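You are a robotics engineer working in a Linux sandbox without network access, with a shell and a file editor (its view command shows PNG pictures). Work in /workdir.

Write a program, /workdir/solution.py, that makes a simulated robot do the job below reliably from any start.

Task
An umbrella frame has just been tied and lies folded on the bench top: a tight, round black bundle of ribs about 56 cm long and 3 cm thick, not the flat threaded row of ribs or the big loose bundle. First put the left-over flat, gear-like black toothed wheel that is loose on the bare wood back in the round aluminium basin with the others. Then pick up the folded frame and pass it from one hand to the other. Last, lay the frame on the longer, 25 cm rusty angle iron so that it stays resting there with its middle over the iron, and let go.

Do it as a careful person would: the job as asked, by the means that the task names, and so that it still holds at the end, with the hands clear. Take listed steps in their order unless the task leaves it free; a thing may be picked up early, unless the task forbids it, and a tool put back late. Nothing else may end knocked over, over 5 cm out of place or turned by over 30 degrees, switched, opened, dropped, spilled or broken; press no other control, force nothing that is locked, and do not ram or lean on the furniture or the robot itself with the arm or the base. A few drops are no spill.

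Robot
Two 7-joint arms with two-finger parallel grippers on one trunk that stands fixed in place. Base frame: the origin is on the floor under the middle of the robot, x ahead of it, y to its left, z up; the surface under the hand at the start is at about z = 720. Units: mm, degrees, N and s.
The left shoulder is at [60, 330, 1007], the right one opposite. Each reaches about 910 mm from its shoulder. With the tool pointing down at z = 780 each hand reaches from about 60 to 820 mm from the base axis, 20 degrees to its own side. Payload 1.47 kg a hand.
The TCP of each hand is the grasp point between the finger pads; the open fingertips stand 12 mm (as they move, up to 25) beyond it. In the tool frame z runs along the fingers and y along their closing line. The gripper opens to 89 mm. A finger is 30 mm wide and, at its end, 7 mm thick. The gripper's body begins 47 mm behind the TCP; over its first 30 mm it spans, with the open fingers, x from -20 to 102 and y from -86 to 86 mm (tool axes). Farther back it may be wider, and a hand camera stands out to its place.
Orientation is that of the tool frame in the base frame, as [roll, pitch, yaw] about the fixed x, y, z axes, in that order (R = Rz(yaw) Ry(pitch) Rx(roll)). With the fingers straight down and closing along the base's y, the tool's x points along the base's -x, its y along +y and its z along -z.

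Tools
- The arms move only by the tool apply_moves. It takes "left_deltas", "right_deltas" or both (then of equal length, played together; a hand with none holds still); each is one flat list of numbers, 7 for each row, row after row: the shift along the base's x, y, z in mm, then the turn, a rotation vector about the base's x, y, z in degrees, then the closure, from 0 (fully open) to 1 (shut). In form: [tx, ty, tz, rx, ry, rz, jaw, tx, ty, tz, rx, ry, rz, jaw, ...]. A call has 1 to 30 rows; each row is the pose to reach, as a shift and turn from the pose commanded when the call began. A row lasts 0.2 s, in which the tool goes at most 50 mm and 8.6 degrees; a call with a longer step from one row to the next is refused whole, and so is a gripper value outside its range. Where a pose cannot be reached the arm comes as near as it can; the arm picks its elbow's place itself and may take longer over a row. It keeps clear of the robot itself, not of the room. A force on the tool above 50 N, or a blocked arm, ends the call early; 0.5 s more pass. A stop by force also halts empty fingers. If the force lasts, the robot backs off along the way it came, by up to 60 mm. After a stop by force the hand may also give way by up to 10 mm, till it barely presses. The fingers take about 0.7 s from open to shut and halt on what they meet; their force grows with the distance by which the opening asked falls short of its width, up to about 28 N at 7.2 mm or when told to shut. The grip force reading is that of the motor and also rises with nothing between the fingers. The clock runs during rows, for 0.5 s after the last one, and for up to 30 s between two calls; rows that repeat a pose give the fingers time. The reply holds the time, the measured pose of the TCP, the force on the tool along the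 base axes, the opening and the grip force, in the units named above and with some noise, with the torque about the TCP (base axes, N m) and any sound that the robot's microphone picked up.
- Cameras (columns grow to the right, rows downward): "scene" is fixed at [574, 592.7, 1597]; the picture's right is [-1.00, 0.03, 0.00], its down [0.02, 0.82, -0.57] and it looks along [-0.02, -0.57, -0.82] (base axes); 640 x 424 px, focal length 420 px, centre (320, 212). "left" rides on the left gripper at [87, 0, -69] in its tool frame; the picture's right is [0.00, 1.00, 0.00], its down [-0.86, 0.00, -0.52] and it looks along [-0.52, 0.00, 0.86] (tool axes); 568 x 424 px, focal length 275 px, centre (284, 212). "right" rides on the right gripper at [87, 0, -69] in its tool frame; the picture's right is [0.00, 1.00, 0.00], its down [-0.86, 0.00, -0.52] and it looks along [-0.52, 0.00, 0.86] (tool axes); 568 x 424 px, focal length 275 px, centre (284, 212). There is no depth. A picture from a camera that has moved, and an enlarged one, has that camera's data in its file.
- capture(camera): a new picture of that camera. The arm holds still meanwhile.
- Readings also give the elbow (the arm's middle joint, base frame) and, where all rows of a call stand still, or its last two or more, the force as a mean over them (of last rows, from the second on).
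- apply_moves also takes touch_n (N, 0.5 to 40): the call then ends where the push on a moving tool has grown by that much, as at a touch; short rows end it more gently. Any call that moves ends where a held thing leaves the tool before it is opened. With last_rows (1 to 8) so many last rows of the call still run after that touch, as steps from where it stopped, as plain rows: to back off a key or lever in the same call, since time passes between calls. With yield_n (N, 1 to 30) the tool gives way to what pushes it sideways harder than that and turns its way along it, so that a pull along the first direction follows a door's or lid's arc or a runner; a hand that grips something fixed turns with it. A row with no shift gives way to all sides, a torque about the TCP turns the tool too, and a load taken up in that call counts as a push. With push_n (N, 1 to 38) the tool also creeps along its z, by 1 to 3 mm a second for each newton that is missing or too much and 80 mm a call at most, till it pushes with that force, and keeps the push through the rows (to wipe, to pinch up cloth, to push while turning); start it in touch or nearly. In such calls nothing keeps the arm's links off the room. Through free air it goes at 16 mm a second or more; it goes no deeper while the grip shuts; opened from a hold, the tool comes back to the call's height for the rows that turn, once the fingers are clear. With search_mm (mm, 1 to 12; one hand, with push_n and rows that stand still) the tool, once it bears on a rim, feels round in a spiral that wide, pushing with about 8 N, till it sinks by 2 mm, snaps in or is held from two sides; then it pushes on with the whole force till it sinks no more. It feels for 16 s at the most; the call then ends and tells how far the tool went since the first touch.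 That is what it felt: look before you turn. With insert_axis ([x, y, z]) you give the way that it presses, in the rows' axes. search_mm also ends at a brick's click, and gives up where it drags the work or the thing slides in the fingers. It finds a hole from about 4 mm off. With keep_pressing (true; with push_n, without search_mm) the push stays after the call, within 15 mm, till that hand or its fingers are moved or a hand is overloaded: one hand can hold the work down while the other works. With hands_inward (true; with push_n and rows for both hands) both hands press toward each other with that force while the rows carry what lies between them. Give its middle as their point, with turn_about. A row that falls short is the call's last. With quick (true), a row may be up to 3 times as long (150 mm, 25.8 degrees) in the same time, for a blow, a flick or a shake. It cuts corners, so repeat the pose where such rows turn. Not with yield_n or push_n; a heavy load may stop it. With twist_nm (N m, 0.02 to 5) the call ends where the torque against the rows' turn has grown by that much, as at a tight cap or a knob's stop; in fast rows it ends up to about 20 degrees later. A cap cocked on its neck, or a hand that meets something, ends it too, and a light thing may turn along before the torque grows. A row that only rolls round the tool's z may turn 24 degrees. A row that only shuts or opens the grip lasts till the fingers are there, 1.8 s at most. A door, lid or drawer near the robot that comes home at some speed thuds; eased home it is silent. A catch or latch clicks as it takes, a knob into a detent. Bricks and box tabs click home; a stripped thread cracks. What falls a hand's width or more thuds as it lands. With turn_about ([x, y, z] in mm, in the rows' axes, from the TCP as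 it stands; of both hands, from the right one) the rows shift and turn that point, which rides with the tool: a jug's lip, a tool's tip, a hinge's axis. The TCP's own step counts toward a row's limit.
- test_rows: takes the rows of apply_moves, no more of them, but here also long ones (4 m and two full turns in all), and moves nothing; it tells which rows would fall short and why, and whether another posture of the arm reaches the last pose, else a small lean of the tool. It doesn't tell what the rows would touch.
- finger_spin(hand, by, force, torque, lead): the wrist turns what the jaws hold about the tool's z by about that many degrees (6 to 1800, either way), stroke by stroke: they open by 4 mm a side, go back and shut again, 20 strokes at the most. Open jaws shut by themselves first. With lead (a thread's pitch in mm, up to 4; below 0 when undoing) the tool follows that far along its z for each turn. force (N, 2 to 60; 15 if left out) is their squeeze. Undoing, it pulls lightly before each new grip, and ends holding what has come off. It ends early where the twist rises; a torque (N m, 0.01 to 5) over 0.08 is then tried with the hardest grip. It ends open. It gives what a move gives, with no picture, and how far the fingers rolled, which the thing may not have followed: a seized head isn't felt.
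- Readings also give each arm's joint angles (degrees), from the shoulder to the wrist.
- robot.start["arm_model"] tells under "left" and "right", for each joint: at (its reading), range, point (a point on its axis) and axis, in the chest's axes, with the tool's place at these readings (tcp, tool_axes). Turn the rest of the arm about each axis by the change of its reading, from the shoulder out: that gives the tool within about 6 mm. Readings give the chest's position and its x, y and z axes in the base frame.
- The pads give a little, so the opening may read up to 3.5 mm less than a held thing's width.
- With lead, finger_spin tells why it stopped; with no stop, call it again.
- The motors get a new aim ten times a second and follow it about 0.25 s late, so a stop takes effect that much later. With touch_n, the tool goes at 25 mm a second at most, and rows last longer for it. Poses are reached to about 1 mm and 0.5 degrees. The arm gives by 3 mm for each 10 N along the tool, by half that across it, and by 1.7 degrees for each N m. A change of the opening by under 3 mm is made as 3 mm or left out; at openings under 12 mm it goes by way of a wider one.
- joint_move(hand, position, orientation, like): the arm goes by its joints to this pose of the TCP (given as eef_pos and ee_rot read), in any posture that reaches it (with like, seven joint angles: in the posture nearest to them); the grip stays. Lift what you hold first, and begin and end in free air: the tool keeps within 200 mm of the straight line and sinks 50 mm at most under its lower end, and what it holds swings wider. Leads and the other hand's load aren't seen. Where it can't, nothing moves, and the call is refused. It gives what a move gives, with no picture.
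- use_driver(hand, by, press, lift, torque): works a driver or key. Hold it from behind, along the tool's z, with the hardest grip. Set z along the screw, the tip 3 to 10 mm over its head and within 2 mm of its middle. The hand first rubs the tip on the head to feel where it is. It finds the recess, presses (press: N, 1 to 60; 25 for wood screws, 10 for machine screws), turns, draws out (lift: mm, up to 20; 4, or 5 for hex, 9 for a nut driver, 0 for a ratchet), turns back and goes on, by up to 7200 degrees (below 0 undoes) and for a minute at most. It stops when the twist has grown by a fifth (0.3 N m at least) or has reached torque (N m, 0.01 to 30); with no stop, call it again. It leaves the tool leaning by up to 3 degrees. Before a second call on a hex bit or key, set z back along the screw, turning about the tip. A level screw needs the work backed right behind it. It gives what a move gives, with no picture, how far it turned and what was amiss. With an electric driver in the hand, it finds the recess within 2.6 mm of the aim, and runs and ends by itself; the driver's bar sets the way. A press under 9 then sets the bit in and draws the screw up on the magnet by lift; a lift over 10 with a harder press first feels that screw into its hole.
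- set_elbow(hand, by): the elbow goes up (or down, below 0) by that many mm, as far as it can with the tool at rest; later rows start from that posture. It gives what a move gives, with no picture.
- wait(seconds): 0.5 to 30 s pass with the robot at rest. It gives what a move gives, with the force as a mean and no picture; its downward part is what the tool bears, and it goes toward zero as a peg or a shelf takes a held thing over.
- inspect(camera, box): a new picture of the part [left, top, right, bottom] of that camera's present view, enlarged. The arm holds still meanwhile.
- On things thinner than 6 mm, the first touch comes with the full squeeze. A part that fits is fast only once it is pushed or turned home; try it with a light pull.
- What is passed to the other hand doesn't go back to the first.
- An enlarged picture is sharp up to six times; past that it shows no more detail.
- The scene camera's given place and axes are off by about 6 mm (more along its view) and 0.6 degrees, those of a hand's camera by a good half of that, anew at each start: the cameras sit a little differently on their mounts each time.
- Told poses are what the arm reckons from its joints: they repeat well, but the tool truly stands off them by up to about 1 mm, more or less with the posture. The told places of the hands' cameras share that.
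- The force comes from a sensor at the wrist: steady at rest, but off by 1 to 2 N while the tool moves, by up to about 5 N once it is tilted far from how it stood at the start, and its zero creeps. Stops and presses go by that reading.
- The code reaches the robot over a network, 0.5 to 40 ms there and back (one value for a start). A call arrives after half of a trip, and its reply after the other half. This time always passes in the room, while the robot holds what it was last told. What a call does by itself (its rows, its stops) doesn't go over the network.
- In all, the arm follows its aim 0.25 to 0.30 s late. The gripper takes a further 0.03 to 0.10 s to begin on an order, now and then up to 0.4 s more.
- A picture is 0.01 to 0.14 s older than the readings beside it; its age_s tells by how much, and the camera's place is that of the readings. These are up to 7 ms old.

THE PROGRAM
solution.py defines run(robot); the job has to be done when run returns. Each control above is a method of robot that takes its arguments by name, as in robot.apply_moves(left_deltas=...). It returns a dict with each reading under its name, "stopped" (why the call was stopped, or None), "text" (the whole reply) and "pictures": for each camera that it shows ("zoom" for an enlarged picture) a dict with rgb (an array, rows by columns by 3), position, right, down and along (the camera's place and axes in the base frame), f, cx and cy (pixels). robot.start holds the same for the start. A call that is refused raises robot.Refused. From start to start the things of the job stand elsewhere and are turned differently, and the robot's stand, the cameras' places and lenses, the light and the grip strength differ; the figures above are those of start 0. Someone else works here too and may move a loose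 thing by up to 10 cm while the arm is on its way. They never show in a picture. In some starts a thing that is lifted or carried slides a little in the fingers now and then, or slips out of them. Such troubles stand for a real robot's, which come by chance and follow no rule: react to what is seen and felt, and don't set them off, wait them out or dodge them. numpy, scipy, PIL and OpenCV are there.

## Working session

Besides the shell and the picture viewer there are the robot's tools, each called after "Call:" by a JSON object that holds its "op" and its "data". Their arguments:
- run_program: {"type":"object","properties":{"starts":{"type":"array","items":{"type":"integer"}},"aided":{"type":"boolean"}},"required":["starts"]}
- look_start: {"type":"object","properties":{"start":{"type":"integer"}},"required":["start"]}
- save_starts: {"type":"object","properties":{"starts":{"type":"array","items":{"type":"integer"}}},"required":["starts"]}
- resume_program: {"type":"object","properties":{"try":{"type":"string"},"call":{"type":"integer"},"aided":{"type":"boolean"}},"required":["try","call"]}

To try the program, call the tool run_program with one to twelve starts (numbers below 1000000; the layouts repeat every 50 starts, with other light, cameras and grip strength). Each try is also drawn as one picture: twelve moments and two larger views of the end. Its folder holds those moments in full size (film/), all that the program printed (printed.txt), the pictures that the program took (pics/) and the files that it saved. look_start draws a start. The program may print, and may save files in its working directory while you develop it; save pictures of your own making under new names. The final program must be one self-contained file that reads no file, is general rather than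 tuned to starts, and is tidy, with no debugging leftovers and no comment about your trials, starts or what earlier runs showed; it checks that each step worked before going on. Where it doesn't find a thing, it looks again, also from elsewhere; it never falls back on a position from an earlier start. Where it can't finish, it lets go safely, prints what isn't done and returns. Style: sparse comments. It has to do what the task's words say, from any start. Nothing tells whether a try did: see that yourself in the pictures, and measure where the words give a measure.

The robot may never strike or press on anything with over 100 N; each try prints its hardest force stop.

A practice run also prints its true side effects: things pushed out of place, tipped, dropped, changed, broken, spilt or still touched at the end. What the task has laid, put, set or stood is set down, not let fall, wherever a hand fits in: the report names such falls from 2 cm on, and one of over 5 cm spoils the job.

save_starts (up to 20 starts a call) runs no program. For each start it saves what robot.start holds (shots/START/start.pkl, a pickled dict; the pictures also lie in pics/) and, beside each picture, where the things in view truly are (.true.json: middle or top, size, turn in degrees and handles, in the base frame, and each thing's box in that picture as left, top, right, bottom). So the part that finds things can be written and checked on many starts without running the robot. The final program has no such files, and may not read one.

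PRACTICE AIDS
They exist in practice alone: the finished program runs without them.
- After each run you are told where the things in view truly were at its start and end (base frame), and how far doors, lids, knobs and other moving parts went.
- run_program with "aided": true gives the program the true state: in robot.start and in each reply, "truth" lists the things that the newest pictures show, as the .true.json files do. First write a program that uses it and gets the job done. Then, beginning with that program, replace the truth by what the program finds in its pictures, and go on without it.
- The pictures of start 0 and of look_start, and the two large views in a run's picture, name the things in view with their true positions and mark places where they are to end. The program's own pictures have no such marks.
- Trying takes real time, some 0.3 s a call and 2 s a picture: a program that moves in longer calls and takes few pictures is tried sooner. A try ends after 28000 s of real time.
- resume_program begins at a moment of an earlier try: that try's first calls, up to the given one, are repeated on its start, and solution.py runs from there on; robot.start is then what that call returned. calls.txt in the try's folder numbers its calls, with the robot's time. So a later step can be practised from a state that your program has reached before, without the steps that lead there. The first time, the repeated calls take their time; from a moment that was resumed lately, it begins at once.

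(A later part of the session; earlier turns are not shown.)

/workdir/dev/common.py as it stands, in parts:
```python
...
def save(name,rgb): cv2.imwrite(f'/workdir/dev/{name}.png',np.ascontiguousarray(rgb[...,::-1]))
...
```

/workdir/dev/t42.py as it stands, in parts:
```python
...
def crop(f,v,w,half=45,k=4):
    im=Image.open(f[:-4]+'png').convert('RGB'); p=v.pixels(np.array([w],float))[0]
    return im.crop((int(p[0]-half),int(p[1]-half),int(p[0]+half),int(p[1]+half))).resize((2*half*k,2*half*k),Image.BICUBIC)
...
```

Call:
{"op": "run_program", "data": {"starts": [40,41,42,43,44,45,46,47,48,49]}}

```text
start 40: the program ran to its end; ended at 134 s after 76 calls; force stops 0; side effects: none; picture: runs/047_start40/film.png
truly, at the start (base frame, mm): fallen notch middle [683.0, 60.0, 726.0], turned 7.0 degrees; aluminium basin middle [650.0, 248.0, 750.0], turned -90.0 degrees; folded umbrella frame middle [490.0, -170.0, 733.0], turned -90.0 degrees; angle iron rest middle [659.0, -95.0, 734.0], turned 148.0 degrees; yellow long-shanked nippers middle [475.0, 326.0, 725.0], turned -107.0 degrees; handle of the yellow long-shanked nippers middle [444.0, 331.0, 725.0], turned to 15.0 degrees (shut 0.0, open 15.0); stretcher middle [375.0, 316.0, 724.0], turned to -0.0 degrees (shut 0.0, open 165.0); stretcher middle [370.0, 315.0, 724.0], turned to -0.0 degrees (shut 0.0, open 165.0); stretcher middle [365.0, 315.0, 724.0], turned to -0.0 degrees (shut 0.0, open 165.0); stretcher middle [360.0, 314.0, 724.0], turned to -0.0 degrees (shut 0.0, open 165.0); stretcher middle [355.0, 314.0, 724.0], turned to -0.0 degrees (shut 0.0, open 165.0); stretcher middle [350.0, 313.0, 724.0], turned to -0.0 degrees (shut 0.0, open 165.0); stretcher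 middle [346.0, 313.0, 724.0], turned to -0.0 degrees (shut 0.0, open 165.0); stretcher middle [341.0, 313.0, 724.0], turned to -0.0 degrees (shut 0.0, open 165.0); clear rivet box middle [474.0, 464.0, 732.0], turned -98.0 degrees; threaded umbrella rib middle [387.0, 172.0, 722.0], turned 95.0 degrees
truly, at the end (base frame, mm): fallen notch middle [640.0, 191.0, 779.0], turned 7.0 degrees; aluminium basin middle [650.0, 248.0, 750.0], turned -90.0 degrees; folded umbrella frame middle [651.0, -98.0, 760.0], turned -121.0 degrees; angle iron rest middle [659.0, -95.0, 734.0], turned 148.0 degrees; yellow long-shanked nippers middle [475.0, 326.0, 725.0], turned -107.0 degrees; threaded umbrella rib middle [387.0, 172.0, 722.0], turned 95.0 degrees; threaded umbrella rib middle [382.0, 172.0, 722.0], turned 95.0 degrees; threaded umbrella rib middle [377.0, 171.0, 722.0], turned 95.0 degrees; threaded umbrella rib middle [372.0, 171.0, 722.0], turned 95.0 degrees; threaded umbrella rib middle [367.0, 170.0, 722.0], turned 95.0 degrees; threaded umbrella rib middle [363.0, 170.0, 722.0], turned 95.0 degrees; handle of the yellow long-shanked nippers middle [444.0, 331.0, 725.0], turned to 15.0 degrees (shut 0.0, open 15.0); threaded umbrella rib middle [358.0, 169.0, 722.0], turned 95.0 degrees; threaded umbrella rib middle [353.0, 169.0, 722.0], turned 95.0 degrees; stretcher middle [375.0, 316.0, 724.0], turned to -0.0 degrees (shut 0.0, open 165.0); stretcher middle [370.0, 315.0, 724.0], turned to -0.0 degrees (shut 0.0, open 165.0)
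truly, parts that move: handle of the yellow long-shanked nippers turns from 0 (shut) to 15 (open) degrees: 15 at the start, 15 to 15 on the way, 15 at the end; stretcher turns from 0 (shut) to 165 (open) degrees: -0 at the start, -0 to -0 on the way, -0 at the end; stretcher turns from 0 (shut) to 165 (open) degrees: -0 at the start, -0 to -0 on the way, -0 at the end; stretcher turns from 0 (shut) to 165 (open) degrees: -0 at the start, -0 to -0 on the way, -0 at the end; stretcher turns from 0 (shut) to 165 (open) degrees: -0 at the start, -0 to -0 on the way, -0 at the end; stretcher turns from 0 (shut) to 165 (open) degrees: -0 at the start, -0 to -0 on the way, -0 at the end; stretcher turns from 0 (shut) to 165 (open) degrees: -0 at the start, -0 to -0 on the way, -0 at the end; stretcher turns from 0 (shut) to 165 (open) degrees: -0 at the start, -0 to -0 on the way, -0 at the end

start 41: the program ran to its end; ended at 123 s after 76 calls; force stops 0; side effects: none; picture: runs/047_start41/film.png
truly, at the start (base frame, mm): fallen notch middle [582.0, -41.0, 726.0], turned 124.0 degrees; aluminium basin middle [600.0, 248.0, 750.0], turned -90.0 degrees; folded umbrella frame middle [440.0, -170.0, 733.0], turned -90.0 degrees; angle iron rest middle [688.0, -190.0, 734.0], turned -5.0 degrees; threaded umbrella rib middle [337.0, 172.0, 722.0], turned 95.0 degrees; threaded umbrella rib middle [332.0, 171.0, 722.0], turned 95.0 degrees; threaded umbrella rib middle [327.0, 171.0, 722.0], turned 95.0 degrees; threaded umbrella rib middle [322.0, 171.0, 722.0], turned 95.0 degrees; threaded umbrella rib middle [318.0, 170.0, 722.0], turned 95.0 degrees; threaded umbrella rib middle [313.0, 170.0, 722.0], turned 95.0 degrees; threaded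 umbrella rib middle [308.0, 169.0, 722.0], turned 95.0 degrees; threaded umbrella rib middle [303.0, 169.0, 722.0], turned 95.0 degrees; yellow long-shanked nippers middle [425.0, 326.0, 725.0], turned -107.0 degrees; handle of the yellow long-shanked nippers middle [395.0, 331.0, 725.0], turned to 15.0 degrees (shut 0.0, open 15.0); stretcher middle [325.0, 315.0, 724.0], turned to -0.0 degrees (shut 0.0, open 165.0); stretcher middle [320.0, 315.0, 724.0], turned to -0.0 degrees (shut 0.0, open 165.0)
truly, at the end (base frame, mm): fallen notch middle [529.0, 218.0, 776.0], turned -14.0 degrees; aluminium basin middle [600.0, 248.0, 750.0], turned -90.0 degrees; folded umbrella frame middle [690.0, -203.0, 760.0], turned -90.0 degrees; angle iron rest middle [688.0, -190.0, 734.0], turned -5.0 degrees; yellow long-shanked nippers middle [425.0, 326.0, 725.0], turned -107.0 degrees; threaded umbrella rib middle [337.0, 172.0, 722.0], turned 95.0 degrees; threaded umbrella rib middle [332.0, 171.0, 722.0], turned 95.0 degrees; handle of the yellow long-shanked nippers middle [395.0, 331.0, 725.0], turned to 15.0 degrees (shut 0.0, open 15.0); threaded umbrella rib middle [327.0, 171.0, 722.0], turned 95.0 degrees; threaded umbrella rib middle [322.0, 171.0, 722.0], turned 95.0 degrees; threaded umbrella rib middle [318.0, 170.0, 722.0], turned 95.0 degrees; threaded umbrella rib middle [313.0, 170.0, 722.0], turned 95.0 degrees; threaded umbrella rib middle [308.0, 169.0, 722.0], turned 95.0 degrees; threaded umbrella rib middle [303.0, 169.0, 722.0], turned 95.0 degrees
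truly, parts that move: handle of the yellow long-shanked nippers turns from 0 (shut) to 15 (open) degrees: 15 at the start, 15 to 15 on the way, 15 at the end; stretcher turns from 0 (shut) to 165 (open) degrees: -0 at the start, -0 to -0 on the way, -0 at the end; stretcher turns from 0 (shut) to 165 (open) degrees: -0 at the start, -0 to -0 on the way, -0 at the end; stretcher turns from 0 (shut) to 165 (open) degrees: -0 at the start, -0 to -0 on the way, -0 at the end; stretcher turns from 0 (shut) to 165 (open) degrees: -0 at the start, -0 to -0 on the way, -0 at the end; stretcher turns from 0 (shut) to 165 (open) degrees: -0 at the start, -0 to -0 on the way, -0 at the end; stretcher turns from 0 (shut) to 165 (open) degrees: -0 at the start, -0 to -0 on the way, -0 at the end; spare end of the tie wire of the set turns from -130 (shut) to 130 (open) degrees: 0 at the start, 0 to 0 on the way, -0 at the end

start 42: the program ran to its end; ended at 130 s after 77 calls; force stops 0; side effects: none; picture: runs/047_start42/film.png
truly, at the start (base frame, mm): fallen notch middle [458.0, -111.0, 726.0], turned 53.0 degrees; aluminium basin middle [550.0, 248.0, 750.0], turned -90.0 degrees; folded umbrella frame middle [390.0, -170.0, 733.0], turned -90.0 degrees; angle iron rest middle [551.0, -375.0, 734.0], turned -57.0 degrees; threaded umbrella rib middle [287.0, 172.0, 722.0], turned 95.0 degrees; threaded umbrella rib middle [282.0, 171.0, 722.0], turned 95.0 degrees; threaded umbrella rib middle [277.0, 171.0, 722.0], turned 95.0 degrees; threaded umbrella rib middle [272.0, 171.0, 722.0], turned 95.0 degrees; yellow long-shanked nippers middle [375.0, 326.0, 725.0], turned -107.0 degrees; threaded umbrella rib middle [268.0, 170.0,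 722.0], turned 95.0 degrees; threaded umbrella rib middle [263.0, 170.0, 722.0], turned 95.0 degrees; threaded umbrella rib middle [258.0, 169.0, 722.0], turned 95.0 degrees; threaded umbrella rib middle [253.0, 169.0, 722.0], turned 95.0 degrees; handle of the yellow long-shanked nippers middle [345.0, 331.0, 725.0], turned to 15.0 degrees (shut 0.0, open 15.0); stretcher middle [275.0, 315.0, 724.0], turned to -0.0 degrees (shut 0.0, open 165.0); stretcher middle [265.0, 315.0, 724.0], turned to -0.0 degrees (shut 0.0, open 165.0)
truly, at the end (base frame, mm): fallen notch middle [540.0, 147.0, 775.0], turned 77.0 degrees; aluminium basin middle [550.0, 248.0, 750.0], turned -90.0 degrees; folded umbrella frame middle [540.0, -379.0, 760.0], turned -142.0 degrees; angle iron rest middle [551.0, -375.0, 734.0], turned -57.0 degrees; microfibre cloth middle [882.0, -282.0, 723.0], its own corners [[783.0, -179.0, 725.0], [778.0, -376.0, 723.0], [976.0, -382.0, 723.0], [981.0, -185.0, 724.0]], 100% lying open; handle of the yellow long-shanked nippers middle [345.0, 331.0, 725.0], turned to 15.0 degrees (shut 0.0, open 15.0); threaded umbrella rib middle [287.0, 172.0, 722.0], turned 95.0 degrees
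truly, parts that move: handle of the yellow long-shanked nippers turns from 0 (shut) to 15 (open) degrees: 15 at the start, 15 to 15 on the way, 15 at the end; stretcher turns from 0 (shut) to 165 (open) degrees: -0 at the start, -0 to -0 on the way, -0 at the end; stretcher turns from 0 (shut) to 165 (open) degrees: -0 at the start, -0 to -0 on the way, -0 at the end; spare end of the tie wire of the set turns from -130 (shut) to 130 (open) degrees: 0 at the start, 0 to 0 on the way, 0 at the end; stretcher turns from 0 (shut) to 165 (open) degrees: -0 at the start, -0 to -0 on the way, -0 at the end; stretcher turns from 0 (shut) to 165 (open) degrees: -0 at the start, -0 to -0 on the way, -0 at the end; spare end of the tie wire of the set turns from -130 (shut) to 130 (open) degrees: 0 at the start, 0 to 0 on the way, 0 at the end; spare end of the tie wire of the set turns from -130 (shut) to 130 (open) degrees: 0 at the start, 0 to 0 on the way, 0 at the end

start 43: the program ran to its end; ended at 126 s after 77 calls; force stops 0; side effects: none; picture: runs/047_start43/film.png
truly, at the start (base frame, mm): fallen notch middle [631.0, -68.0, 726.0], turned -59.0 degrees; aluminium basin middle [650.0, 198.0, 750.0], turned -90.0 degrees; folded umbrella frame middle [490.0, -220.0, 733.0], turned -90.0 degrees; angle iron rest middle [706.0, -478.0, 734.0], turned 64.0 degrees; threaded umbrella rib middle [387.0, 122.0, 722.0], turned 95.0 degrees; threaded umbrella rib middle [382.0, 121.0, 722.0], turned 95.0 degrees; threaded umbrella rib middle [377.0, 121.0, 722.0], turned 95.0 degrees; threaded umbrella rib middle [372.0, 121.0, 722.0], turned 95.0 degrees; threaded umbrella rib middle [368.0, 120.0, 722.0], turned 95.0 degrees; threaded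 umbrella rib middle [363.0, 120.0, 722.0], turned 95.0 degrees; threaded umbrella rib middle [358.0, 119.0, 722.0], turned 95.0 degrees; threaded umbrella rib middle [353.0, 119.0, 722.0], turned 95.0 degrees; yellow long-shanked nippers middle [475.0, 276.0, 725.0], turned -107.0 degrees; handle of the yellow long-shanked nippers middle [445.0, 281.0, 725.0], turned to 15.0 degrees (shut 0.0, open 15.0); stretcher middle [375.0, 265.0, 724.0], turned to -0.0 degrees (shut 0.0, open 165.0); stretcher middle [370.0, 265.0, 724.0], turned to -0.0 degrees (shut 0.0, open 165.0)
truly, at the end (base frame, mm): fallen notch middle [634.0, 93.0, 778.0], turned -59.0 degrees; aluminium basin middle [650.0, 198.0, 750.0], turned -90.0 degrees; folded umbrella frame middle [706.0, -462.0, 760.0], turned -51.0 degrees; angle iron rest middle [706.0, -478.0, 734.0], turned 64.0 degrees; yellow long-shanked nippers middle [475.0, 276.0, 725.0], turned -107.0 degrees; handle of the yellow long-shanked nippers middle [445.0, 281.0, 725.0], turned to 15.0 degrees (shut 0.0, open 15.0); threaded umbrella rib middle [387.0, 122.0, 722.0], turned 95.0 degrees; threaded umbrella rib middle [382.0, 121.0, 722.0], turned 95.0 degrees; threaded umbrella rib middle [377.0, 121.0, 722.0], turned 95.0 degrees; threaded umbrella rib middle [372.0, 121.0, 722.0], turned 95.0 degrees; threaded umbrella rib middle [368.0, 120.0, 722.0], turned 95.0 degrees; threaded umbrella rib middle [363.0, 120.0, 722.0], turned 95.0 degrees; threaded umbrella rib middle [358.0, 119.0, 722.0], turned 95.0 degrees; threaded umbrella rib middle [353.0, 119.0, 722.0], turned 95.0 degrees; clear rivet box middle [474.0, 414.0, 732.0], turned -98.0 degrees
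truly, parts that move: handle of the yellow long-shanked nippers turns from 0 (shut) to 15 (open) degrees: 15 at the start, 15 to 15 on the way, 15 at the end; stretcher turns from 0 (shut) to 165 (open) degrees: -0 at the start, -0 to -0 on the way, -0 at the end; stretcher turns from 0 (shut) to 165 (open) degrees: -0 at the start, -0 to -0 on the way, -0 at the end; stretcher turns from 0 (shut) to 165 (open) degrees: -0 at the start, -0 to -0 on the way, -0 at the end; stretcher turns from 0 (shut) to 165 (open) degrees: -0 at the start, -0 to -0 on the way, -0 at the end; stretcher turns from 0 (shut) to 165 (open) degrees: -0 at the start, -0 to -0 on the way, -0 at the end; stretcher turns from 0 (shut) to 165 (open) degrees: -0 at the start, -0 to -0 on the way, -0 at the end; spare end of the tie wire of the set turns from -130 (shut) to 130 (open) degrees: 0 at the start, 0 to 0 on the way, 0 at the end

start 44: the program ran to its end; ended at 126 s after 77 calls; force stops 0; side effects: none; picture: runs/047_start44/film.png
truly, at the start (base frame, mm): fallen notch middle [509.0, 29.0, 726.0], turned -47.0 degrees; aluminium basin middle [550.0, 298.0, 750.0], turned -90.0 degrees; folded umbrella frame middle [389.0, -158.0, 733.0], turned -87.0 degrees; angle iron rest middle [655.0, -229.0, 734.0], turned 117.0 degrees; yellow long-shanked nippers middle [375.0, 376.0, 725.0], turned -107.0 degrees; handle of the yellow long-shanked nippers middle [345.0, 381.0, 725.0], turned to 15.0 degrees (shut 0.0, open 15.0); threaded umbrella rib middle [287.0, 222.0, 722.0], turned 95.0 degrees; threaded umbrella rib middle [282.0, 221.0, 722.0], turned 95.0 degrees; threaded umbrella rib middle [277.0, 221.0, 722.0], turned 95.0 degrees; threaded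 umbrella rib middle [272.0, 221.0, 722.0], turned 95.0 degrees; threaded umbrella rib middle [268.0, 220.0, 722.0], turned 95.0 degrees; stretcher middle [275.0, 365.0, 724.0], turned to -0.0 degrees (shut 0.0, open 165.0); threaded umbrella rib middle [263.0, 220.0, 722.0], turned 95.0 degrees; stretcher middle [270.0, 365.0, 724.0], turned to -0.0 degrees (shut 0.0, open 165.0); threaded umbrella rib middle [258.0, 219.0, 722.0], turned 95.0 degrees; stretcher middle [265.0, 365.0, 724.0], turned to -0.0 degrees (shut 0.0, open 165.0)
truly, at the end (base frame, mm): fallen notch middle [547.0, 196.0, 778.0], turned -15.0 degrees; aluminium basin middle [550.0, 298.0, 750.0], turned -90.0 degrees; folded umbrella frame middle [645.0, -234.0, 760.0], turned -143.0 degrees; angle iron rest middle [655.0, -229.0, 734.0], turned 117.0 degrees; microfibre cloth middle [882.0, -232.0, 723.0], its own corners [[783.0, -129.0, 725.0], [778.0, -326.0, 723.0], [976.0, -332.0, 723.0], [981.0, -135.0, 724.0]], 100% lying open; yellow long-shanked nippers middle [375.0, 376.0, 725.0], turned -107.0 degrees
truly, parts that move: handle of the yellow long-shanked nippers turns from 0 (shut) to 15 (open) degrees: 15 at the start, 15 to 15 on the way, 15 at the end; stretcher turns from 0 (shut) to 165 (open) degrees: -0 at the start, -0 to -0 on the way, -0 at the end; stretcher turns from 0 (shut) to 165 (open) degrees: -0 at the start, -0 to -0 on the way, -0 at the end; stretcher turns from 0 (shut) to 165 (open) degrees: -0 at the start, -0 to -0 on the way, -0 at the end; stretcher turns from 0 (shut) to 165 (open) degrees: -0 at the start, -0 to -0 on the way, -0 at the end; stretcher turns from 0 (shut) to 165 (open) degrees: -0 at the start, -0 to -0 on the way, -0 at the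 end; stretcher turns from 0 (shut) to 165 (open) degrees: -0 at the start, -0 to -0 on the way, -0 at the end; spare end of the tie wire of the set turns from -130 (shut) to 130 (open) degrees: -0 at the start, -0 to -0 on the way, -0 at the end

start 45: the program ran to its end; ended at 125 s after 76 calls; force stops 0; side effects: none; picture: runs/047_start45/film.png
truly, at the start (base frame, mm): fallen notch middle [573.0, -22.0, 726.0], turned -138.0 degrees; aluminium basin middle [600.0, 198.0, 750.0], turned -90.0 degrees; folded umbrella frame middle [440.0, -220.0, 733.0], turned -90.0 degrees; angle iron rest middle [668.0, -200.0, 734.0], turned 17.0 degrees; threaded umbrella rib middle [337.0, 122.0, 722.0], turned 95.0 degrees; threaded umbrella rib middle [332.0, 121.0, 722.0], turned 95.0 degrees; threaded umbrella rib middle [327.0, 121.0, 722.0], turned 95.0 degrees; threaded umbrella rib middle [322.0, 121.0, 722.0], turned 95.0 degrees; threaded umbrella rib middle [318.0, 120.0, 722.0], turned 95.0 degrees; threaded umbrella rib middle [313.0, 120.0, 722.0], turned 95.0 degrees; threaded umbrella rib middle [308.0, 119.0, 722.0], turned 95.0 degrees; threaded umbrella rib middle [303.0, 119.0, 722.0], turned 95.0 degrees; stretcher middle [325.0, 265.0, 724.0], turned to -0.0 degrees (shut 0.0, open 165.0); yellow long-shanked nippers middle [425.0, 276.0, 725.0], turned -107.0 degrees; stretcher middle [320.0, 265.0, 724.0], turned to -0.0 degrees (shut 0.0, open 165.0); stretcher middle [315.0, 265.0, 724.0], turned to -0.0 degrees (shut 0.0, open 165.0)
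truly, at the end (base frame, mm): fallen notch middle [589.0, 97.0, 775.0], turned -124.0 degrees; aluminium basin middle [600.0, 198.0, 750.0], turned -90.0 degrees; folded umbrella frame middle [664.0, -196.0, 760.0], turned -47.0 degrees; angle iron rest middle [668.0, -200.0, 734.0], turned 17.0 degrees; handle of the yellow long-shanked nippers middle [395.0, 281.0, 725.0], turned to 15.0 degrees (shut 0.0, open 15.0); threaded umbrella rib middle [337.0, 122.0, 722.0], turned 95.0 degrees; threaded umbrella rib middle [332.0, 121.0, 722.0], turned 95.0 degrees; threaded umbrella rib middle [327.0, 121.0, 722.0], turned 95.0 degrees; threaded umbrella rib middle [322.0, 121.0, 722.0], turned 95.0 degrees; threaded umbrella rib middle [318.0, 120.0, 722.0], turned 95.0 degrees; threaded umbrella rib middle [313.0, 120.0, 722.0], turned 95.0 degrees; threaded umbrella rib middle [308.0, 119.0, 722.0], turned 95.0 degrees; threaded umbrella rib middle [303.0, 119.0, 722.0], turned 95.0 degrees; clear rivet box middle [424.0, 414.0, 732.0], turned -98.0 degrees
truly, parts that move: stretcher turns from 0 (shut) to 165 (open) degrees: -0 at the start, -0 to -0 on the way, -0 at the end; stretcher turns from 0 (shut) to 165 (open) degrees: -0 at the start, -0 to -0 on the way, -0 at the end; stretcher turns from 0 (shut) to 165 (open) degrees: -0 at the start, -0 to -0 on the way, -0 at the end; stretcher turns from 0 (shut) to 165 (open) degrees: -0 at the start, -0 to -0 on the way, -0 at the end; handle of the yellow long-shanked nippers turns from 0 (shut) to 15 (open) degrees: 15 at the start, 15 to 15 on the way, 15 at the end; stretcher turns from 0 (shut) to 165 (open) degrees: -0 at the start, -0 to -0 on the way, -0 at the end; spare end of the tie wire of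 the set turns from -130 (shut) to 130 (open) degrees: 0 at the start, 0 to 0 on the way, -0 at the end; spare end of the tie wire of the set turns from -130 (shut) to 130 (open) degrees: 0 at the start, 0 to 0 on the way, 0 at the end

start 46: the program ran to its end; ended at 126 s after 76 calls; force stops 0; side effects: none; picture: runs/047_start46/film.png
truly, at the start (base frame, mm): fallen notch middle [391.0, 104.0, 726.0], turned 18.0 degrees; aluminium basin middle [600.0, 248.0, 750.0], turned -90.0 degrees; folded umbrella frame middle [440.0, -170.0, 733.0], turned -90.0 degrees; angle iron rest middle [598.0, -317.0, 734.0], turned -159.0 degrees; threaded umbrella rib middle [337.0, 172.0, 722.0], turned 95.0 degrees; threaded umbrella rib middle [332.0, 171.0, 722.0], turned 95.0 degrees; yellow long-shanked nippers middle [425.0, 326.0, 725.0], turned -107.0 degrees; threaded umbrella rib middle [327.0, 171.0, 722.0], turned 95.0 degrees; threaded umbrella rib middle [322.0, 171.0, 722.0], turned 95.0 degrees; threaded umbrella rib middle [318.0, 170.0, 722.0], turned 95.0 degrees; handle of the yellow long-shanked nippers middle [395.0, 331.0, 725.0], turned to 15.0 degrees (shut 0.0, open 15.0); threaded umbrella rib middle [313.0, 170.0, 722.0], turned 95.0 degrees; threaded umbrella rib middle [308.0, 169.0, 722.0], turned 95.0 degrees; threaded umbrella rib middle [303.0, 169.0, 722.0], turned 95.0 degrees; stretcher middle [325.0, 315.0, 724.0], turned to -0.0 degrees (shut 0.0, open 165.0); stretcher middle [320.0, 315.0, 724.0], turned to -0.0 degrees (shut 0.0, open 165.0)
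truly, at the end (base frame, mm): fallen notch middle [501.0, 270.0, 777.0], turned -33.0 degrees; aluminium basin middle [600.0, 248.0, 750.0], turned -90.0 degrees; folded umbrella frame middle [600.0, -327.0, 760.0], turned -74.0 degrees; angle iron rest middle [598.0, -317.0, 734.0], turned -159.0 degrees; yellow long-shanked nippers middle [425.0, 326.0, 725.0], turned -107.0 degrees; threaded umbrella rib middle [337.0, 172.0, 722.0], turned 95.0 degrees; threaded umbrella rib middle [332.0, 171.0, 722.0], turned 95.0 degrees; handle of the yellow long-shanked nippers middle [395.0, 331.0, 725.0], turned to 15.0 degrees (shut 0.0, open 15.0); threaded umbrella rib middle [327.0, 171.0, 722.0], turned 95.0 degrees; threaded umbrella rib middle [322.0, 171.0, 722.0], turned 95.0 degrees; threaded umbrella rib middle [318.0, 170.0, 722.0], turned 95.0 degrees; threaded umbrella rib middle [313.0, 170.0, 722.0], turned 95.0 degrees; threaded umbrella rib middle [308.0, 169.0, 722.0], turned 95.0 degrees; threaded umbrella rib middle [303.0, 169.0, 722.0], turned 95.0 degrees
truly, parts that move: handle of the yellow long-shanked nippers turns from 0 (shut) to 15 (open) degrees: 15 at the start, 15 to 15 on the way, 15 at the end; stretcher turns from 0 (shut) to 165 (open) degrees: -0 at the start, -0 to -0 on the way, -0 at the end; stretcher turns from 0 (shut) to 165 (open) degrees: -0 at the start, -0 to -0 on the way, -0 at the end; stretcher turns from 0 (shut) to 165 (open) degrees: -0 at the start, -0 to -0 on the way, -0 at the end; stretcher turns from 0 (shut) to 165 (open) degrees: -0 at the start, -0 to -0 on the way, -0 at the end; spare end of the tie wire of the set turns from -130 (shut) to 130 (open) degrees: -0 at the start, -0 to -0 on the way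, -0 at the end; stretcher turns from 0 (shut) to 165 (open) degrees: -0 at the start, -0 to -0 on the way, -0 at the end; stretcher turns from 0 (shut) to 165 (open) degrees: -0 at the start, -0 to -0 on the way, -0 at the end

start 47: the program ran to its end; ended at 132 s after 77 calls; force stops 0; side effects: none; picture: runs/047_start47/film.png
truly, at the start (base frame, mm): fallen notch middle [633.0, 22.0, 726.0], turned 24.0 degrees; aluminium basin middle [650.0, 248.0, 750.0], turned -90.0 degrees; folded umbrella frame middle [526.0, -231.0, 733.0], turned -84.0 degrees; angle iron rest middle [670.0, -307.0, 734.0], turned 81.0 degrees; threaded umbrella rib middle [387.0, 172.0, 722.0], turned 95.0 degrees; threaded umbrella rib middle [382.0, 171.0, 722.0], turned 95.0 degrees; threaded umbrella rib middle [377.0, 171.0, 722.0], turned 95.0 degrees; threaded umbrella rib middle [372.0, 171.0, 722.0], turned 95.0 degrees; threaded umbrella rib middle [368.0, 170.0, 722.0], turned 95.0 degrees; threaded umbrella rib middle [363.0, 170.0, 722.0], turned 95.0 degrees; threaded umbrella rib middle [358.0, 169.0, 722.0], turned 95.0 degrees; threaded umbrella rib middle [353.0, 169.0, 722.0], turned 95.0 degrees; stretcher middle [375.0, 315.0, 724.0], turned to -0.0 degrees (shut 0.0, open 165.0); stretcher middle [370.0, 315.0, 724.0], turned to -0.0 degrees (shut 0.0, open 165.0); stretcher middle [365.0, 315.0, 724.0], turned to -0.0 degrees (shut 0.0, open 165.0); stretcher middle [360.0, 314.0, 724.0], turned to -0.0 degrees (shut 0.0, open 165.0)
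truly, at the end (base frame, mm): fallen notch middle [582.0, 234.0, 780.0], turned 42.0 degrees; aluminium basin middle [650.0, 248.0, 750.0], turned -90.0 degrees; folded umbrella frame middle [661.0, -301.0, 760.0], turned -14.0 degrees; angle iron rest middle [670.0, -307.0, 734.0], turned 81.0 degrees; yellow long-shanked nippers middle [475.0, 326.0, 725.0], turned -107.0 degrees; threaded umbrella rib middle [387.0, 172.0, 722.0], turned 95.0 degrees; threaded umbrella rib middle [382.0, 171.0, 722.0], turned 95.0 degrees; threaded umbrella rib middle [377.0, 171.0, 722.0], turned 95.0 degrees; threaded umbrella rib middle [372.0, 171.0, 722.0], turned 95.0 degrees; threaded umbrella rib middle [368.0, 170.0, 722.0], turned 95.0 degrees; threaded umbrella rib middle [363.0, 170.0, 722.0], turned 95.0 degrees; handle of the yellow long-shanked nippers middle [445.0, 331.0, 725.0], turned to 15.0 degrees (shut 0.0, open 15.0); threaded umbrella rib middle [358.0, 169.0, 722.0], turned 95.0 degrees; threaded umbrella rib middle [353.0, 169.0, 722.0], turned 95.0 degrees; stretcher middle [375.0, 315.0, 724.0], turned to -0.0 degrees (shut 0.0, open 165.0); stretcher middle [370.0, 315.0, 724.0], turned to -0.0 degrees (shut 0.0, open 165.0)
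truly, parts that move: stretcher turns from 0 (shut) to 165 (open) degrees: -0 at the start, -0 to -0 on the way, -0 at the end; stretcher turns from 0 (shut) to 165 (open) degrees: -0 at the start, -0 to -0 on the way, -0 at the end; stretcher turns from 0 (shut) to 165 (open) degrees: -0 at the start, -0 to -0 on the way, -0 at the end; stretcher turns from 0 (shut) to 165 (open) degrees: -0 at the start, -0 to -0 on the way, -0 at the end; stretcher turns from 0 (shut) to 165 (open) degrees: -0 at the start, -0 to -0 on the way, -0 at the end; stretcher turns from 0 (shut) to 165 (open) degrees: -0 at the start, -0 to -0 on the way, -0 at the end; stretcher turns from 0 (shut) to 165 (open) degrees: -0 at the start, -0 to -0 on the way, -0 at the end; stretcher turns from 0 (shut) to 165 (open) degrees: -0 at the start, -0 to -0 on the way, -0 at the end

start 48: the program ran to its end; ended at 130 s after 77 calls; force stops 0; side effects: none; picture: runs/047_start48/film.png
truly, at the start (base frame, mm): fallen notch middle [790.0, -93.0, 726.0], turned -107.0 degrees; aluminium basin middle [650.0, 198.0, 750.0], turned -90.0 degrees; folded umbrella frame middle [490.0, -220.0, 733.0], turned -90.0 degrees; angle iron rest middle [648.0, -410.0, 734.0], turned 81.0 degrees; threaded umbrella rib middle [387.0, 122.0, 722.0], turned 95.0 degrees; threaded umbrella rib middle [382.0, 121.0, 722.0], turned 95.0 degrees; threaded umbrella rib middle [377.0, 121.0, 722.0], turned 95.0 degrees; threaded umbrella rib middle [372.0, 121.0, 722.0], turned 95.0 degrees; threaded umbrella rib middle [368.0, 120.0, 722.0], turned 95.0 degrees; threaded umbrella rib middle [363.0, 120.0, 722.0], turned 95.0 degrees; threaded umbrella rib middle [358.0,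 119.0, 722.0], turned 95.0 degrees; threaded umbrella rib middle [353.0, 119.0, 722.0], turned 95.0 degrees; yellow long-shanked nippers middle [475.0, 276.0, 725.0], turned -107.0 degrees; handle of the yellow long-shanked nippers middle [445.0, 281.0, 725.0], turned to 15.0 degrees (shut 0.0, open 15.0); stretcher middle [375.0, 265.0, 724.0], turned to -0.0 degrees (shut 0.0, open 165.0); stretcher middle [370.0, 265.0, 724.0], turned to -0.0 degrees (shut 0.0, open 165.0)
truly, at the end (base frame, mm): fallen notch middle [589.0, 183.0, 776.0], turned 155.0 degrees; aluminium basin middle [650.0, 198.0, 750.0], turned -90.0 degrees; folded umbrella frame middle [647.0, -407.0, 761.0], turned -14.0 degrees; angle iron rest middle [648.0, -410.0, 734.0], turned 81.0 degrees; yellow long-shanked nippers middle [475.0, 276.0, 725.0], turned -107.0 degrees; handle of the yellow long-shanked nippers middle [445.0, 281.0, 725.0], turned to 15.0 degrees (shut 0.0, open 15.0); threaded umbrella rib middle [387.0, 122.0, 722.0], turned 95.0 degrees; threaded umbrella rib middle [382.0, 121.0, 722.0], turned 95.0 degrees; threaded umbrella rib middle [377.0, 121.0, 722.0], turned 95.0 degrees; threaded umbrella rib middle [372.0, 121.0, 722.0], turned 95.0 degrees; threaded umbrella rib middle [368.0, 120.0, 722.0], turned 95.0 degrees; threaded umbrella rib middle [363.0, 120.0, 722.0], turned 95.0 degrees; threaded umbrella rib middle [358.0, 119.0, 722.0], turned 95.0 degrees; threaded umbrella rib middle [353.0, 119.0, 722.0], turned 95.0 degrees; stretcher middle [355.0, 264.0, 724.0], turned to -0.0 degrees (shut 0.0, open 165.0); stretcher middle [346.0, 263.0, 724.0], turned to -0.0 degrees (shut 0.0, open 165.0)
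truly, parts that move: handle of the yellow long-shanked nippers turns from 0 (shut) to 15 (open) degrees: 15 at the start, 15 to 15 on the way, 15 at the end; stretcher turns from 0 (shut) to 165 (open) degrees: -0 at the start, -0 to -0 on the way, -0 at the end; stretcher turns from 0 (shut) to 165 (open) degrees: -0 at the start, -0 to -0 on the way, -0 at the end; stretcher turns from 0 (shut) to 165 (open) degrees: -0 at the start, -0 to -0 on the way, -0 at the end; stretcher turns from 0 (shut) to 165 (open) degrees: -0 at the start, -0 to -0 on the way, -0 at the end; stretcher turns from 0 (shut) to 165 (open) degrees: -0 at the start, -0 to -0 on the way, -0 at the end; stretcher turns from 0 (shut) to 165 (open) degrees: -0 at the start, -0 to -0 on the way, -0 at the end; spare end of the tie wire of the set turns from -130 (shut) to 130 (open) degrees: 0 at the start, 0 to 0 on the way, 0 at the end

start 49: the program ran to its end; ended at 135 s after 84 calls; force stops 0; side effects: none; picture: runs/047_start49/film.png
truly, at the start (base frame, mm): fallen notch middle [630.0, -39.0, 726.0], turned 30.0 degrees; aluminium basin middle [650.0, 298.0, 750.0], turned -90.0 degrees; folded umbrella frame middle [489.0, -226.0, 733.0], turned -91.0 degrees; angle iron rest middle [649.0, -291.0, 734.0], turned -164.0 degrees; threaded umbrella rib middle [387.0, 222.0, 722.0], turned 95.0 degrees; threaded umbrella rib middle [382.0, 221.0, 722.0], turned 95.0 degrees; threaded umbrella rib middle [377.0, 221.0, 722.0], turned 95.0 degrees; threaded umbrella rib middle [372.0, 221.0, 722.0], turned 95.0 degrees; threaded umbrella rib middle [368.0, 220.0, 722.0], turned 95.0 degrees; threaded umbrella rib middle [363.0, 220.0, 722.0], turned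 95.0 degrees; threaded umbrella rib middle [358.0, 219.0, 722.0], turned 95.0 degrees; threaded umbrella rib middle [353.0, 219.0, 722.0], turned 95.0 degrees; stretcher middle [375.0, 365.0, 724.0], turned to -0.0 degrees (shut 0.0, open 165.0); stretcher middle [370.0, 365.0, 724.0], turned to -0.0 degrees (shut 0.0, open 165.0); yellow long-shanked nippers middle [475.0, 376.0, 725.0], turned -107.0 degrees; stretcher middle [365.0, 365.0, 724.0], turned to -0.0 degrees (shut 0.0, open 165.0)
truly, at the end (base frame, mm): fallen notch middle [570.0, 289.0, 779.0], turned 55.0 degrees; aluminium basin middle [650.0, 298.0, 750.0], turned -90.0 degrees; folded umbrella frame middle [653.0, -303.0, 760.0], turned -79.0 degrees; angle iron rest middle [649.0, -291.0, 734.0], turned -164.0 degrees; threaded umbrella rib middle [387.0, 222.0, 722.0], turned 95.0 degrees; threaded umbrella rib middle [382.0, 221.0, 722.0], turned 95.0 degrees; threaded umbrella rib middle [377.0, 221.0, 722.0], turned 95.0 degrees; threaded umbrella rib middle [372.0, 221.0, 722.0], turned 95.0 degrees; threaded umbrella rib middle [368.0, 220.0, 722.0], turned 95.0 degrees; threaded umbrella rib middle [363.0, 220.0, 722.0], turned 95.0 degrees; yellow long-shanked nippers middle [475.0, 376.0, 725.0], turned -107.0 degrees; threaded umbrella rib middle [358.0, 219.0, 722.0], turned 95.0 degrees; threaded umbrella rib middle [353.0, 219.0, 722.0], turned 95.0 degrees; handle of the yellow long-shanked nippers middle [445.0, 381.0, 725.0], turned to 15.0 degrees (shut 0.0, open 15.0); stretcher middle [375.0, 365.0, 724.0], turned to -0.0 degrees (shut 0.0, open 165.0); stretcher middle [370.0, 365.0, 724.0], turned to -0.0 degrees (shut 0.0, open 165.0)
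truly, parts that move: stretcher turns from 0 (shut) to 165 (open) degrees: -0 at the start, -0 to -0 on the way, -0 at the end; stretcher turns from 0 (shut) to 165 (open) degrees: -0 at the start, -0 to -0 on the way, -0 at the end; stretcher turns from 0 (shut) to 165 (open) degrees: -0 at the start, -0 to -0 on the way, -0 at the end; handle of the yellow long-shanked nippers turns from 0 (shut) to 15 (open) degrees: 15 at the start, 15 to 15 on the way, 15 at the end; stretcher turns from 0 (shut) to 165 (open) degrees: -0 at the start, -0 to -0 on the way, -0 at the end; stretcher turns from 0 (shut) to 165 (open) degrees: -0 at the start, -0 to -0 on the way, -0 at the end; stretcher turns from 0 (shut) to 165 (open) degrees: -0 at the start, -0 to -0 on the way, -0 at the end; parts scale tare button slides from 0 (shut) to 2 (open) mm: -0 at the start, -0 to -0 on the way, -0 at the end
```

```bash
cd /workdir && cat > /tmp/chk47.py <<'E'
import numpy as np
D={40:((640,191,779),(650,248),(651,-98,760,-121),(659,-95,148)),
41:((529,218,776),(600,248),(690,-203,760,-90),(688,-190,-5)),
42:((540,147,775),(550,248),(540,-379,760,-142),(551,-375,-57)),
43:((634,93,778),(650,198),(706,-462,760,-51),(706,-478,64)),
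44:((547,196,778),(550,298),(645,-234,760,-143),(655,-229,117)),
45:((589,97,775),(600,198),(664,-196,760,-47),(668,-200,17)),
46:((501,270,777),(600,248),(600,-327,760,-74),(598,-317,-159)),
47:((582,234,780),(650,248),(661,-301,760,-14),(670,-307,81)),
48:((589,183,776),(650,198),(647,-407,761,-14),(648,-410,81)),
49:((570,289,779),(650,298),(653,-303,760,-79),(649,-291,-164))}
for s,(w,b,f,i) in D.items():
    a=np.radians(i[2]);ax=np.array([np.cos(a),np.sin(a)]);o=np.array(f[:2])-i[:2]
    print(s,'wheel r %.0f z %d'%(np.hypot(w[0]-b[0],w[1]-b[1]),w[2]),'frame across %.1f along %.1f z %d'%(ax[0]*o[1]-ax[1]*o[0],ax@o,f[2]))
E
python3 /tmp/chk47.py; for s in 40 41 42 43 44 45 46 47 48 49; do echo "== $s: $(cat runs/047_start$s/printed.txt | head -5)"; done; cat runs/047_start49/calls.txt | cut -c1-170
```

```text
40 wheel r 58 z 779 frame across 6.8 along 5.2 z 760
41 wheel r 77 z 776 frame across -12.8 along 3.1 z 760
42 wheel r 101 z 775 frame across -11.4 along -2.6 z 760
43 wheel r 106 z 778 frame across 7.0 along 14.4 z 760
44 wheel r 102 z 778 frame across 11.2 along 0.1 z 760
45 wheel r 102 z 775 frame across 5.0 along -2.7 z 760
46 wheel r 101 z 777 frame across 10.1 along 1.7 z 760
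47 wheel r 69 z 780 frame across 9.8 along 4.5 z 760
48 wheel r 63 z 776 frame across 1.5 along 2.8 z 761
49 wheel r 81 z 779 frame across 12.6 along -0.5 z 760
== 40: 
== 41: 
== 42: 
== 43: 
== 44: 
== 45: 
== 46: 
== 47: 
== 48: 
== 49: 
1 2.3 s joint_move
2 3.4 s joint_move
3 3.4 s capture
4 3.4 s capture
5 5.6 s joint_move
6 8.1 s joint_move
7 8.1 s capture
8 8.1 s capture
9 14.1 s joint_move
10 16.4 s joint_move
11 17.7 s apply_moves
12 17.7 s capture
13 19.6 s apply_moves
14 21.5 s apply_moves
15 23.1 s apply_moves
16 24.6 s apply_moves
17 25.6 s apply_moves
18 25.7 s capture
19 28.4 s apply_moves
20 28.4 s capture
21 29.5 s apply_moves
22 31.4 s apply_moves
23 33.0 s apply_moves
24 34.1 s apply_moves
25 34.2 s test_rows
26 38.4 s apply_moves
27 39.7 s apply_moves
28 39.7 s capture
29 41.0 s apply_moves
30 41.0 s capture
31 42.2 s apply_moves
32 42.2 s capture
33 44.5 s apply_moves
34 47.3 s apply_moves
35 48.6 s apply_moves
36 49.5 s apply_moves
37 50.5 s apply_moves
38 52.0 s apply_moves
39 54.3 s joint_move
40 55.4 s apply_moves
41 56.8 s joint_move
42 56.8 s capture
43 56.8 s capture
44 59.0 s joint_move
45 61.5 s joint_move
46 61.5 s capture
47 61.5 s capture
48 72.3 s joint_move
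49 79.6 s joint_move
50 80.9 s apply_moves
51 80.9 s capture
52 80.9 s capture
53 82.1 s apply_moves
54 84.4 s apply_moves
55 86.0 s apply_moves
56 88.1 s apply_moves
57 89.1 s joint_move
58 89.1 s capture
59 91.6 s joint_move
60 93.4 s apply_moves
61 97.1 s apply_moves
62 98.7 s apply_moves
63 100.2 s apply_moves
64 102.7 s apply_moves
65 103.3 s test_rows
66 104.4 s joint_move
67 106.0 s apply_moves
68 109.3 s apply_moves
69 109.3 s capture
70 110.7 s apply_moves
71 113.2 s apply_moves
72 113.2 s capture
73 114.7 s apply_moves
74 116.4 s apply_moves
75 122.6 s joint_move
76 124.1 s apply_moves
77 129.3 s joint_move
78 130.9 s apply_moves
79 130.9 s capture
80 130.9 s capture
81 132.3 s joint_move
82 134.8 s joint_move
83 134.8 s capture
84 134.8 s capture
```

View /workdir/runs/047_start49/film.png

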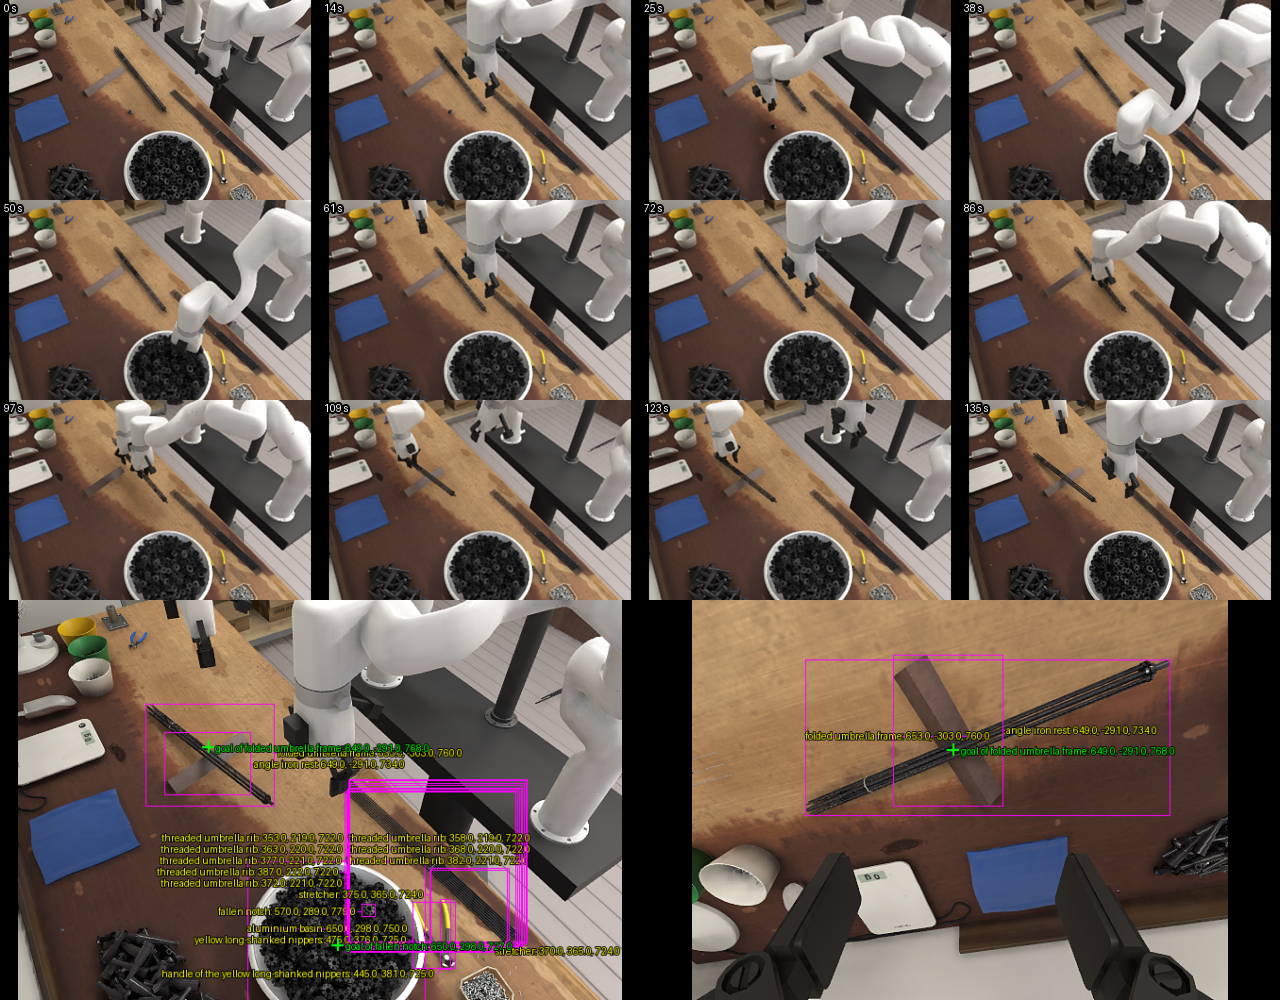

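```bash
cd /workdir && ls runs/047_start49/pics | head -40; ls runs/047_start49; python3 - <<'E'
from PIL import Image
import glob
W=Image.new('RGB',(1920,1200))
for k,s in enumerate(range(40,49)):
    im=Image.open(f'runs/047_start{s}/film.png').convert('RGB')
    W.paste(im.crop((640,600,1280,1000)),((k%3)*640,(k//3)*400))
W.resize((1600,1000)).save('/tmp/ends47.png')
E
for s in 40 41 42 43 44 45 46 47 48; do echo "$s: $(awk '{print substr($4,1,1)}' runs/047_start$s/calls.txt | tr -d '\n')"; done
```

```text
000_left.json
000_left.png
000_right.json
000_right.png
000_scene.json
000_scene.png
003_left.json
003_left.png
004_right.json
004_right.png
008_left.json
008_left.png
009_right.json
009_right.png
014_left.json
014_left.png
022_left.json
022_left.png
024_left.json
024_left.png
034_left.json
034_left.png
036_left.json
036_left.png
038_left.json
038_left.png
051_left.json
051_left.png
052_right.json
052_right.png
056_left.json
056_left.png
057_right.json
057_right.png
063_left.json
063_left.png
064_right.json
064_right.png
071_right.json
071_right.png
calls.txt
film
film.png
pics
printed.txt
solution.py
40: jjccjjccjjacaaaataacacacaaaaaaajjccjjccjjaccaaaajcjaaaaatjaacaacaaajajccjjcc
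41: jjccjjccjjacaaaataacacacaaaaaaajjccjjccjjaccaaaajcjaaaaatjaacaacaaajajccjjcc
42: jjccjjccjjacaaaataacacacaaaaaaajjccjjccjjaccaaaajcjaaaaatjaaacaacaajajaccjjcc
43: jjccjjccjjacaaaataacacacaaaaaaajjccjjccjjaccaaaajcjaaaaatjaaacaacaajajaccjjcc
44: jjccjjccjjacaaaataacacacaaaaaaajjccjjccjjaccaaaajcjaaaaatjaaacaacaaajajccjjcc
45: jjccjjccjjacaaaataacacacaaaaaaajjccjjccjjaccaaaajcjaaaaatjaacaacaaajajccjjcc
46: jjccjjccjjacaaaataacacacaaaaaajajccjjccjjaccaaaajcjaaaaatjaacaacaajajaccjjcc
47: jjccjjccjjacaaaataacacacaaaaaaajjccjjccjjaccaaaajcjaaaaatjaaacaacaajajaccjjcc
48: jjccjjccjjacaaaataacacacaaaaaaajjccjjccjjaccaaaajcjaaaaatjaaacaacaajajaccjjcc
```

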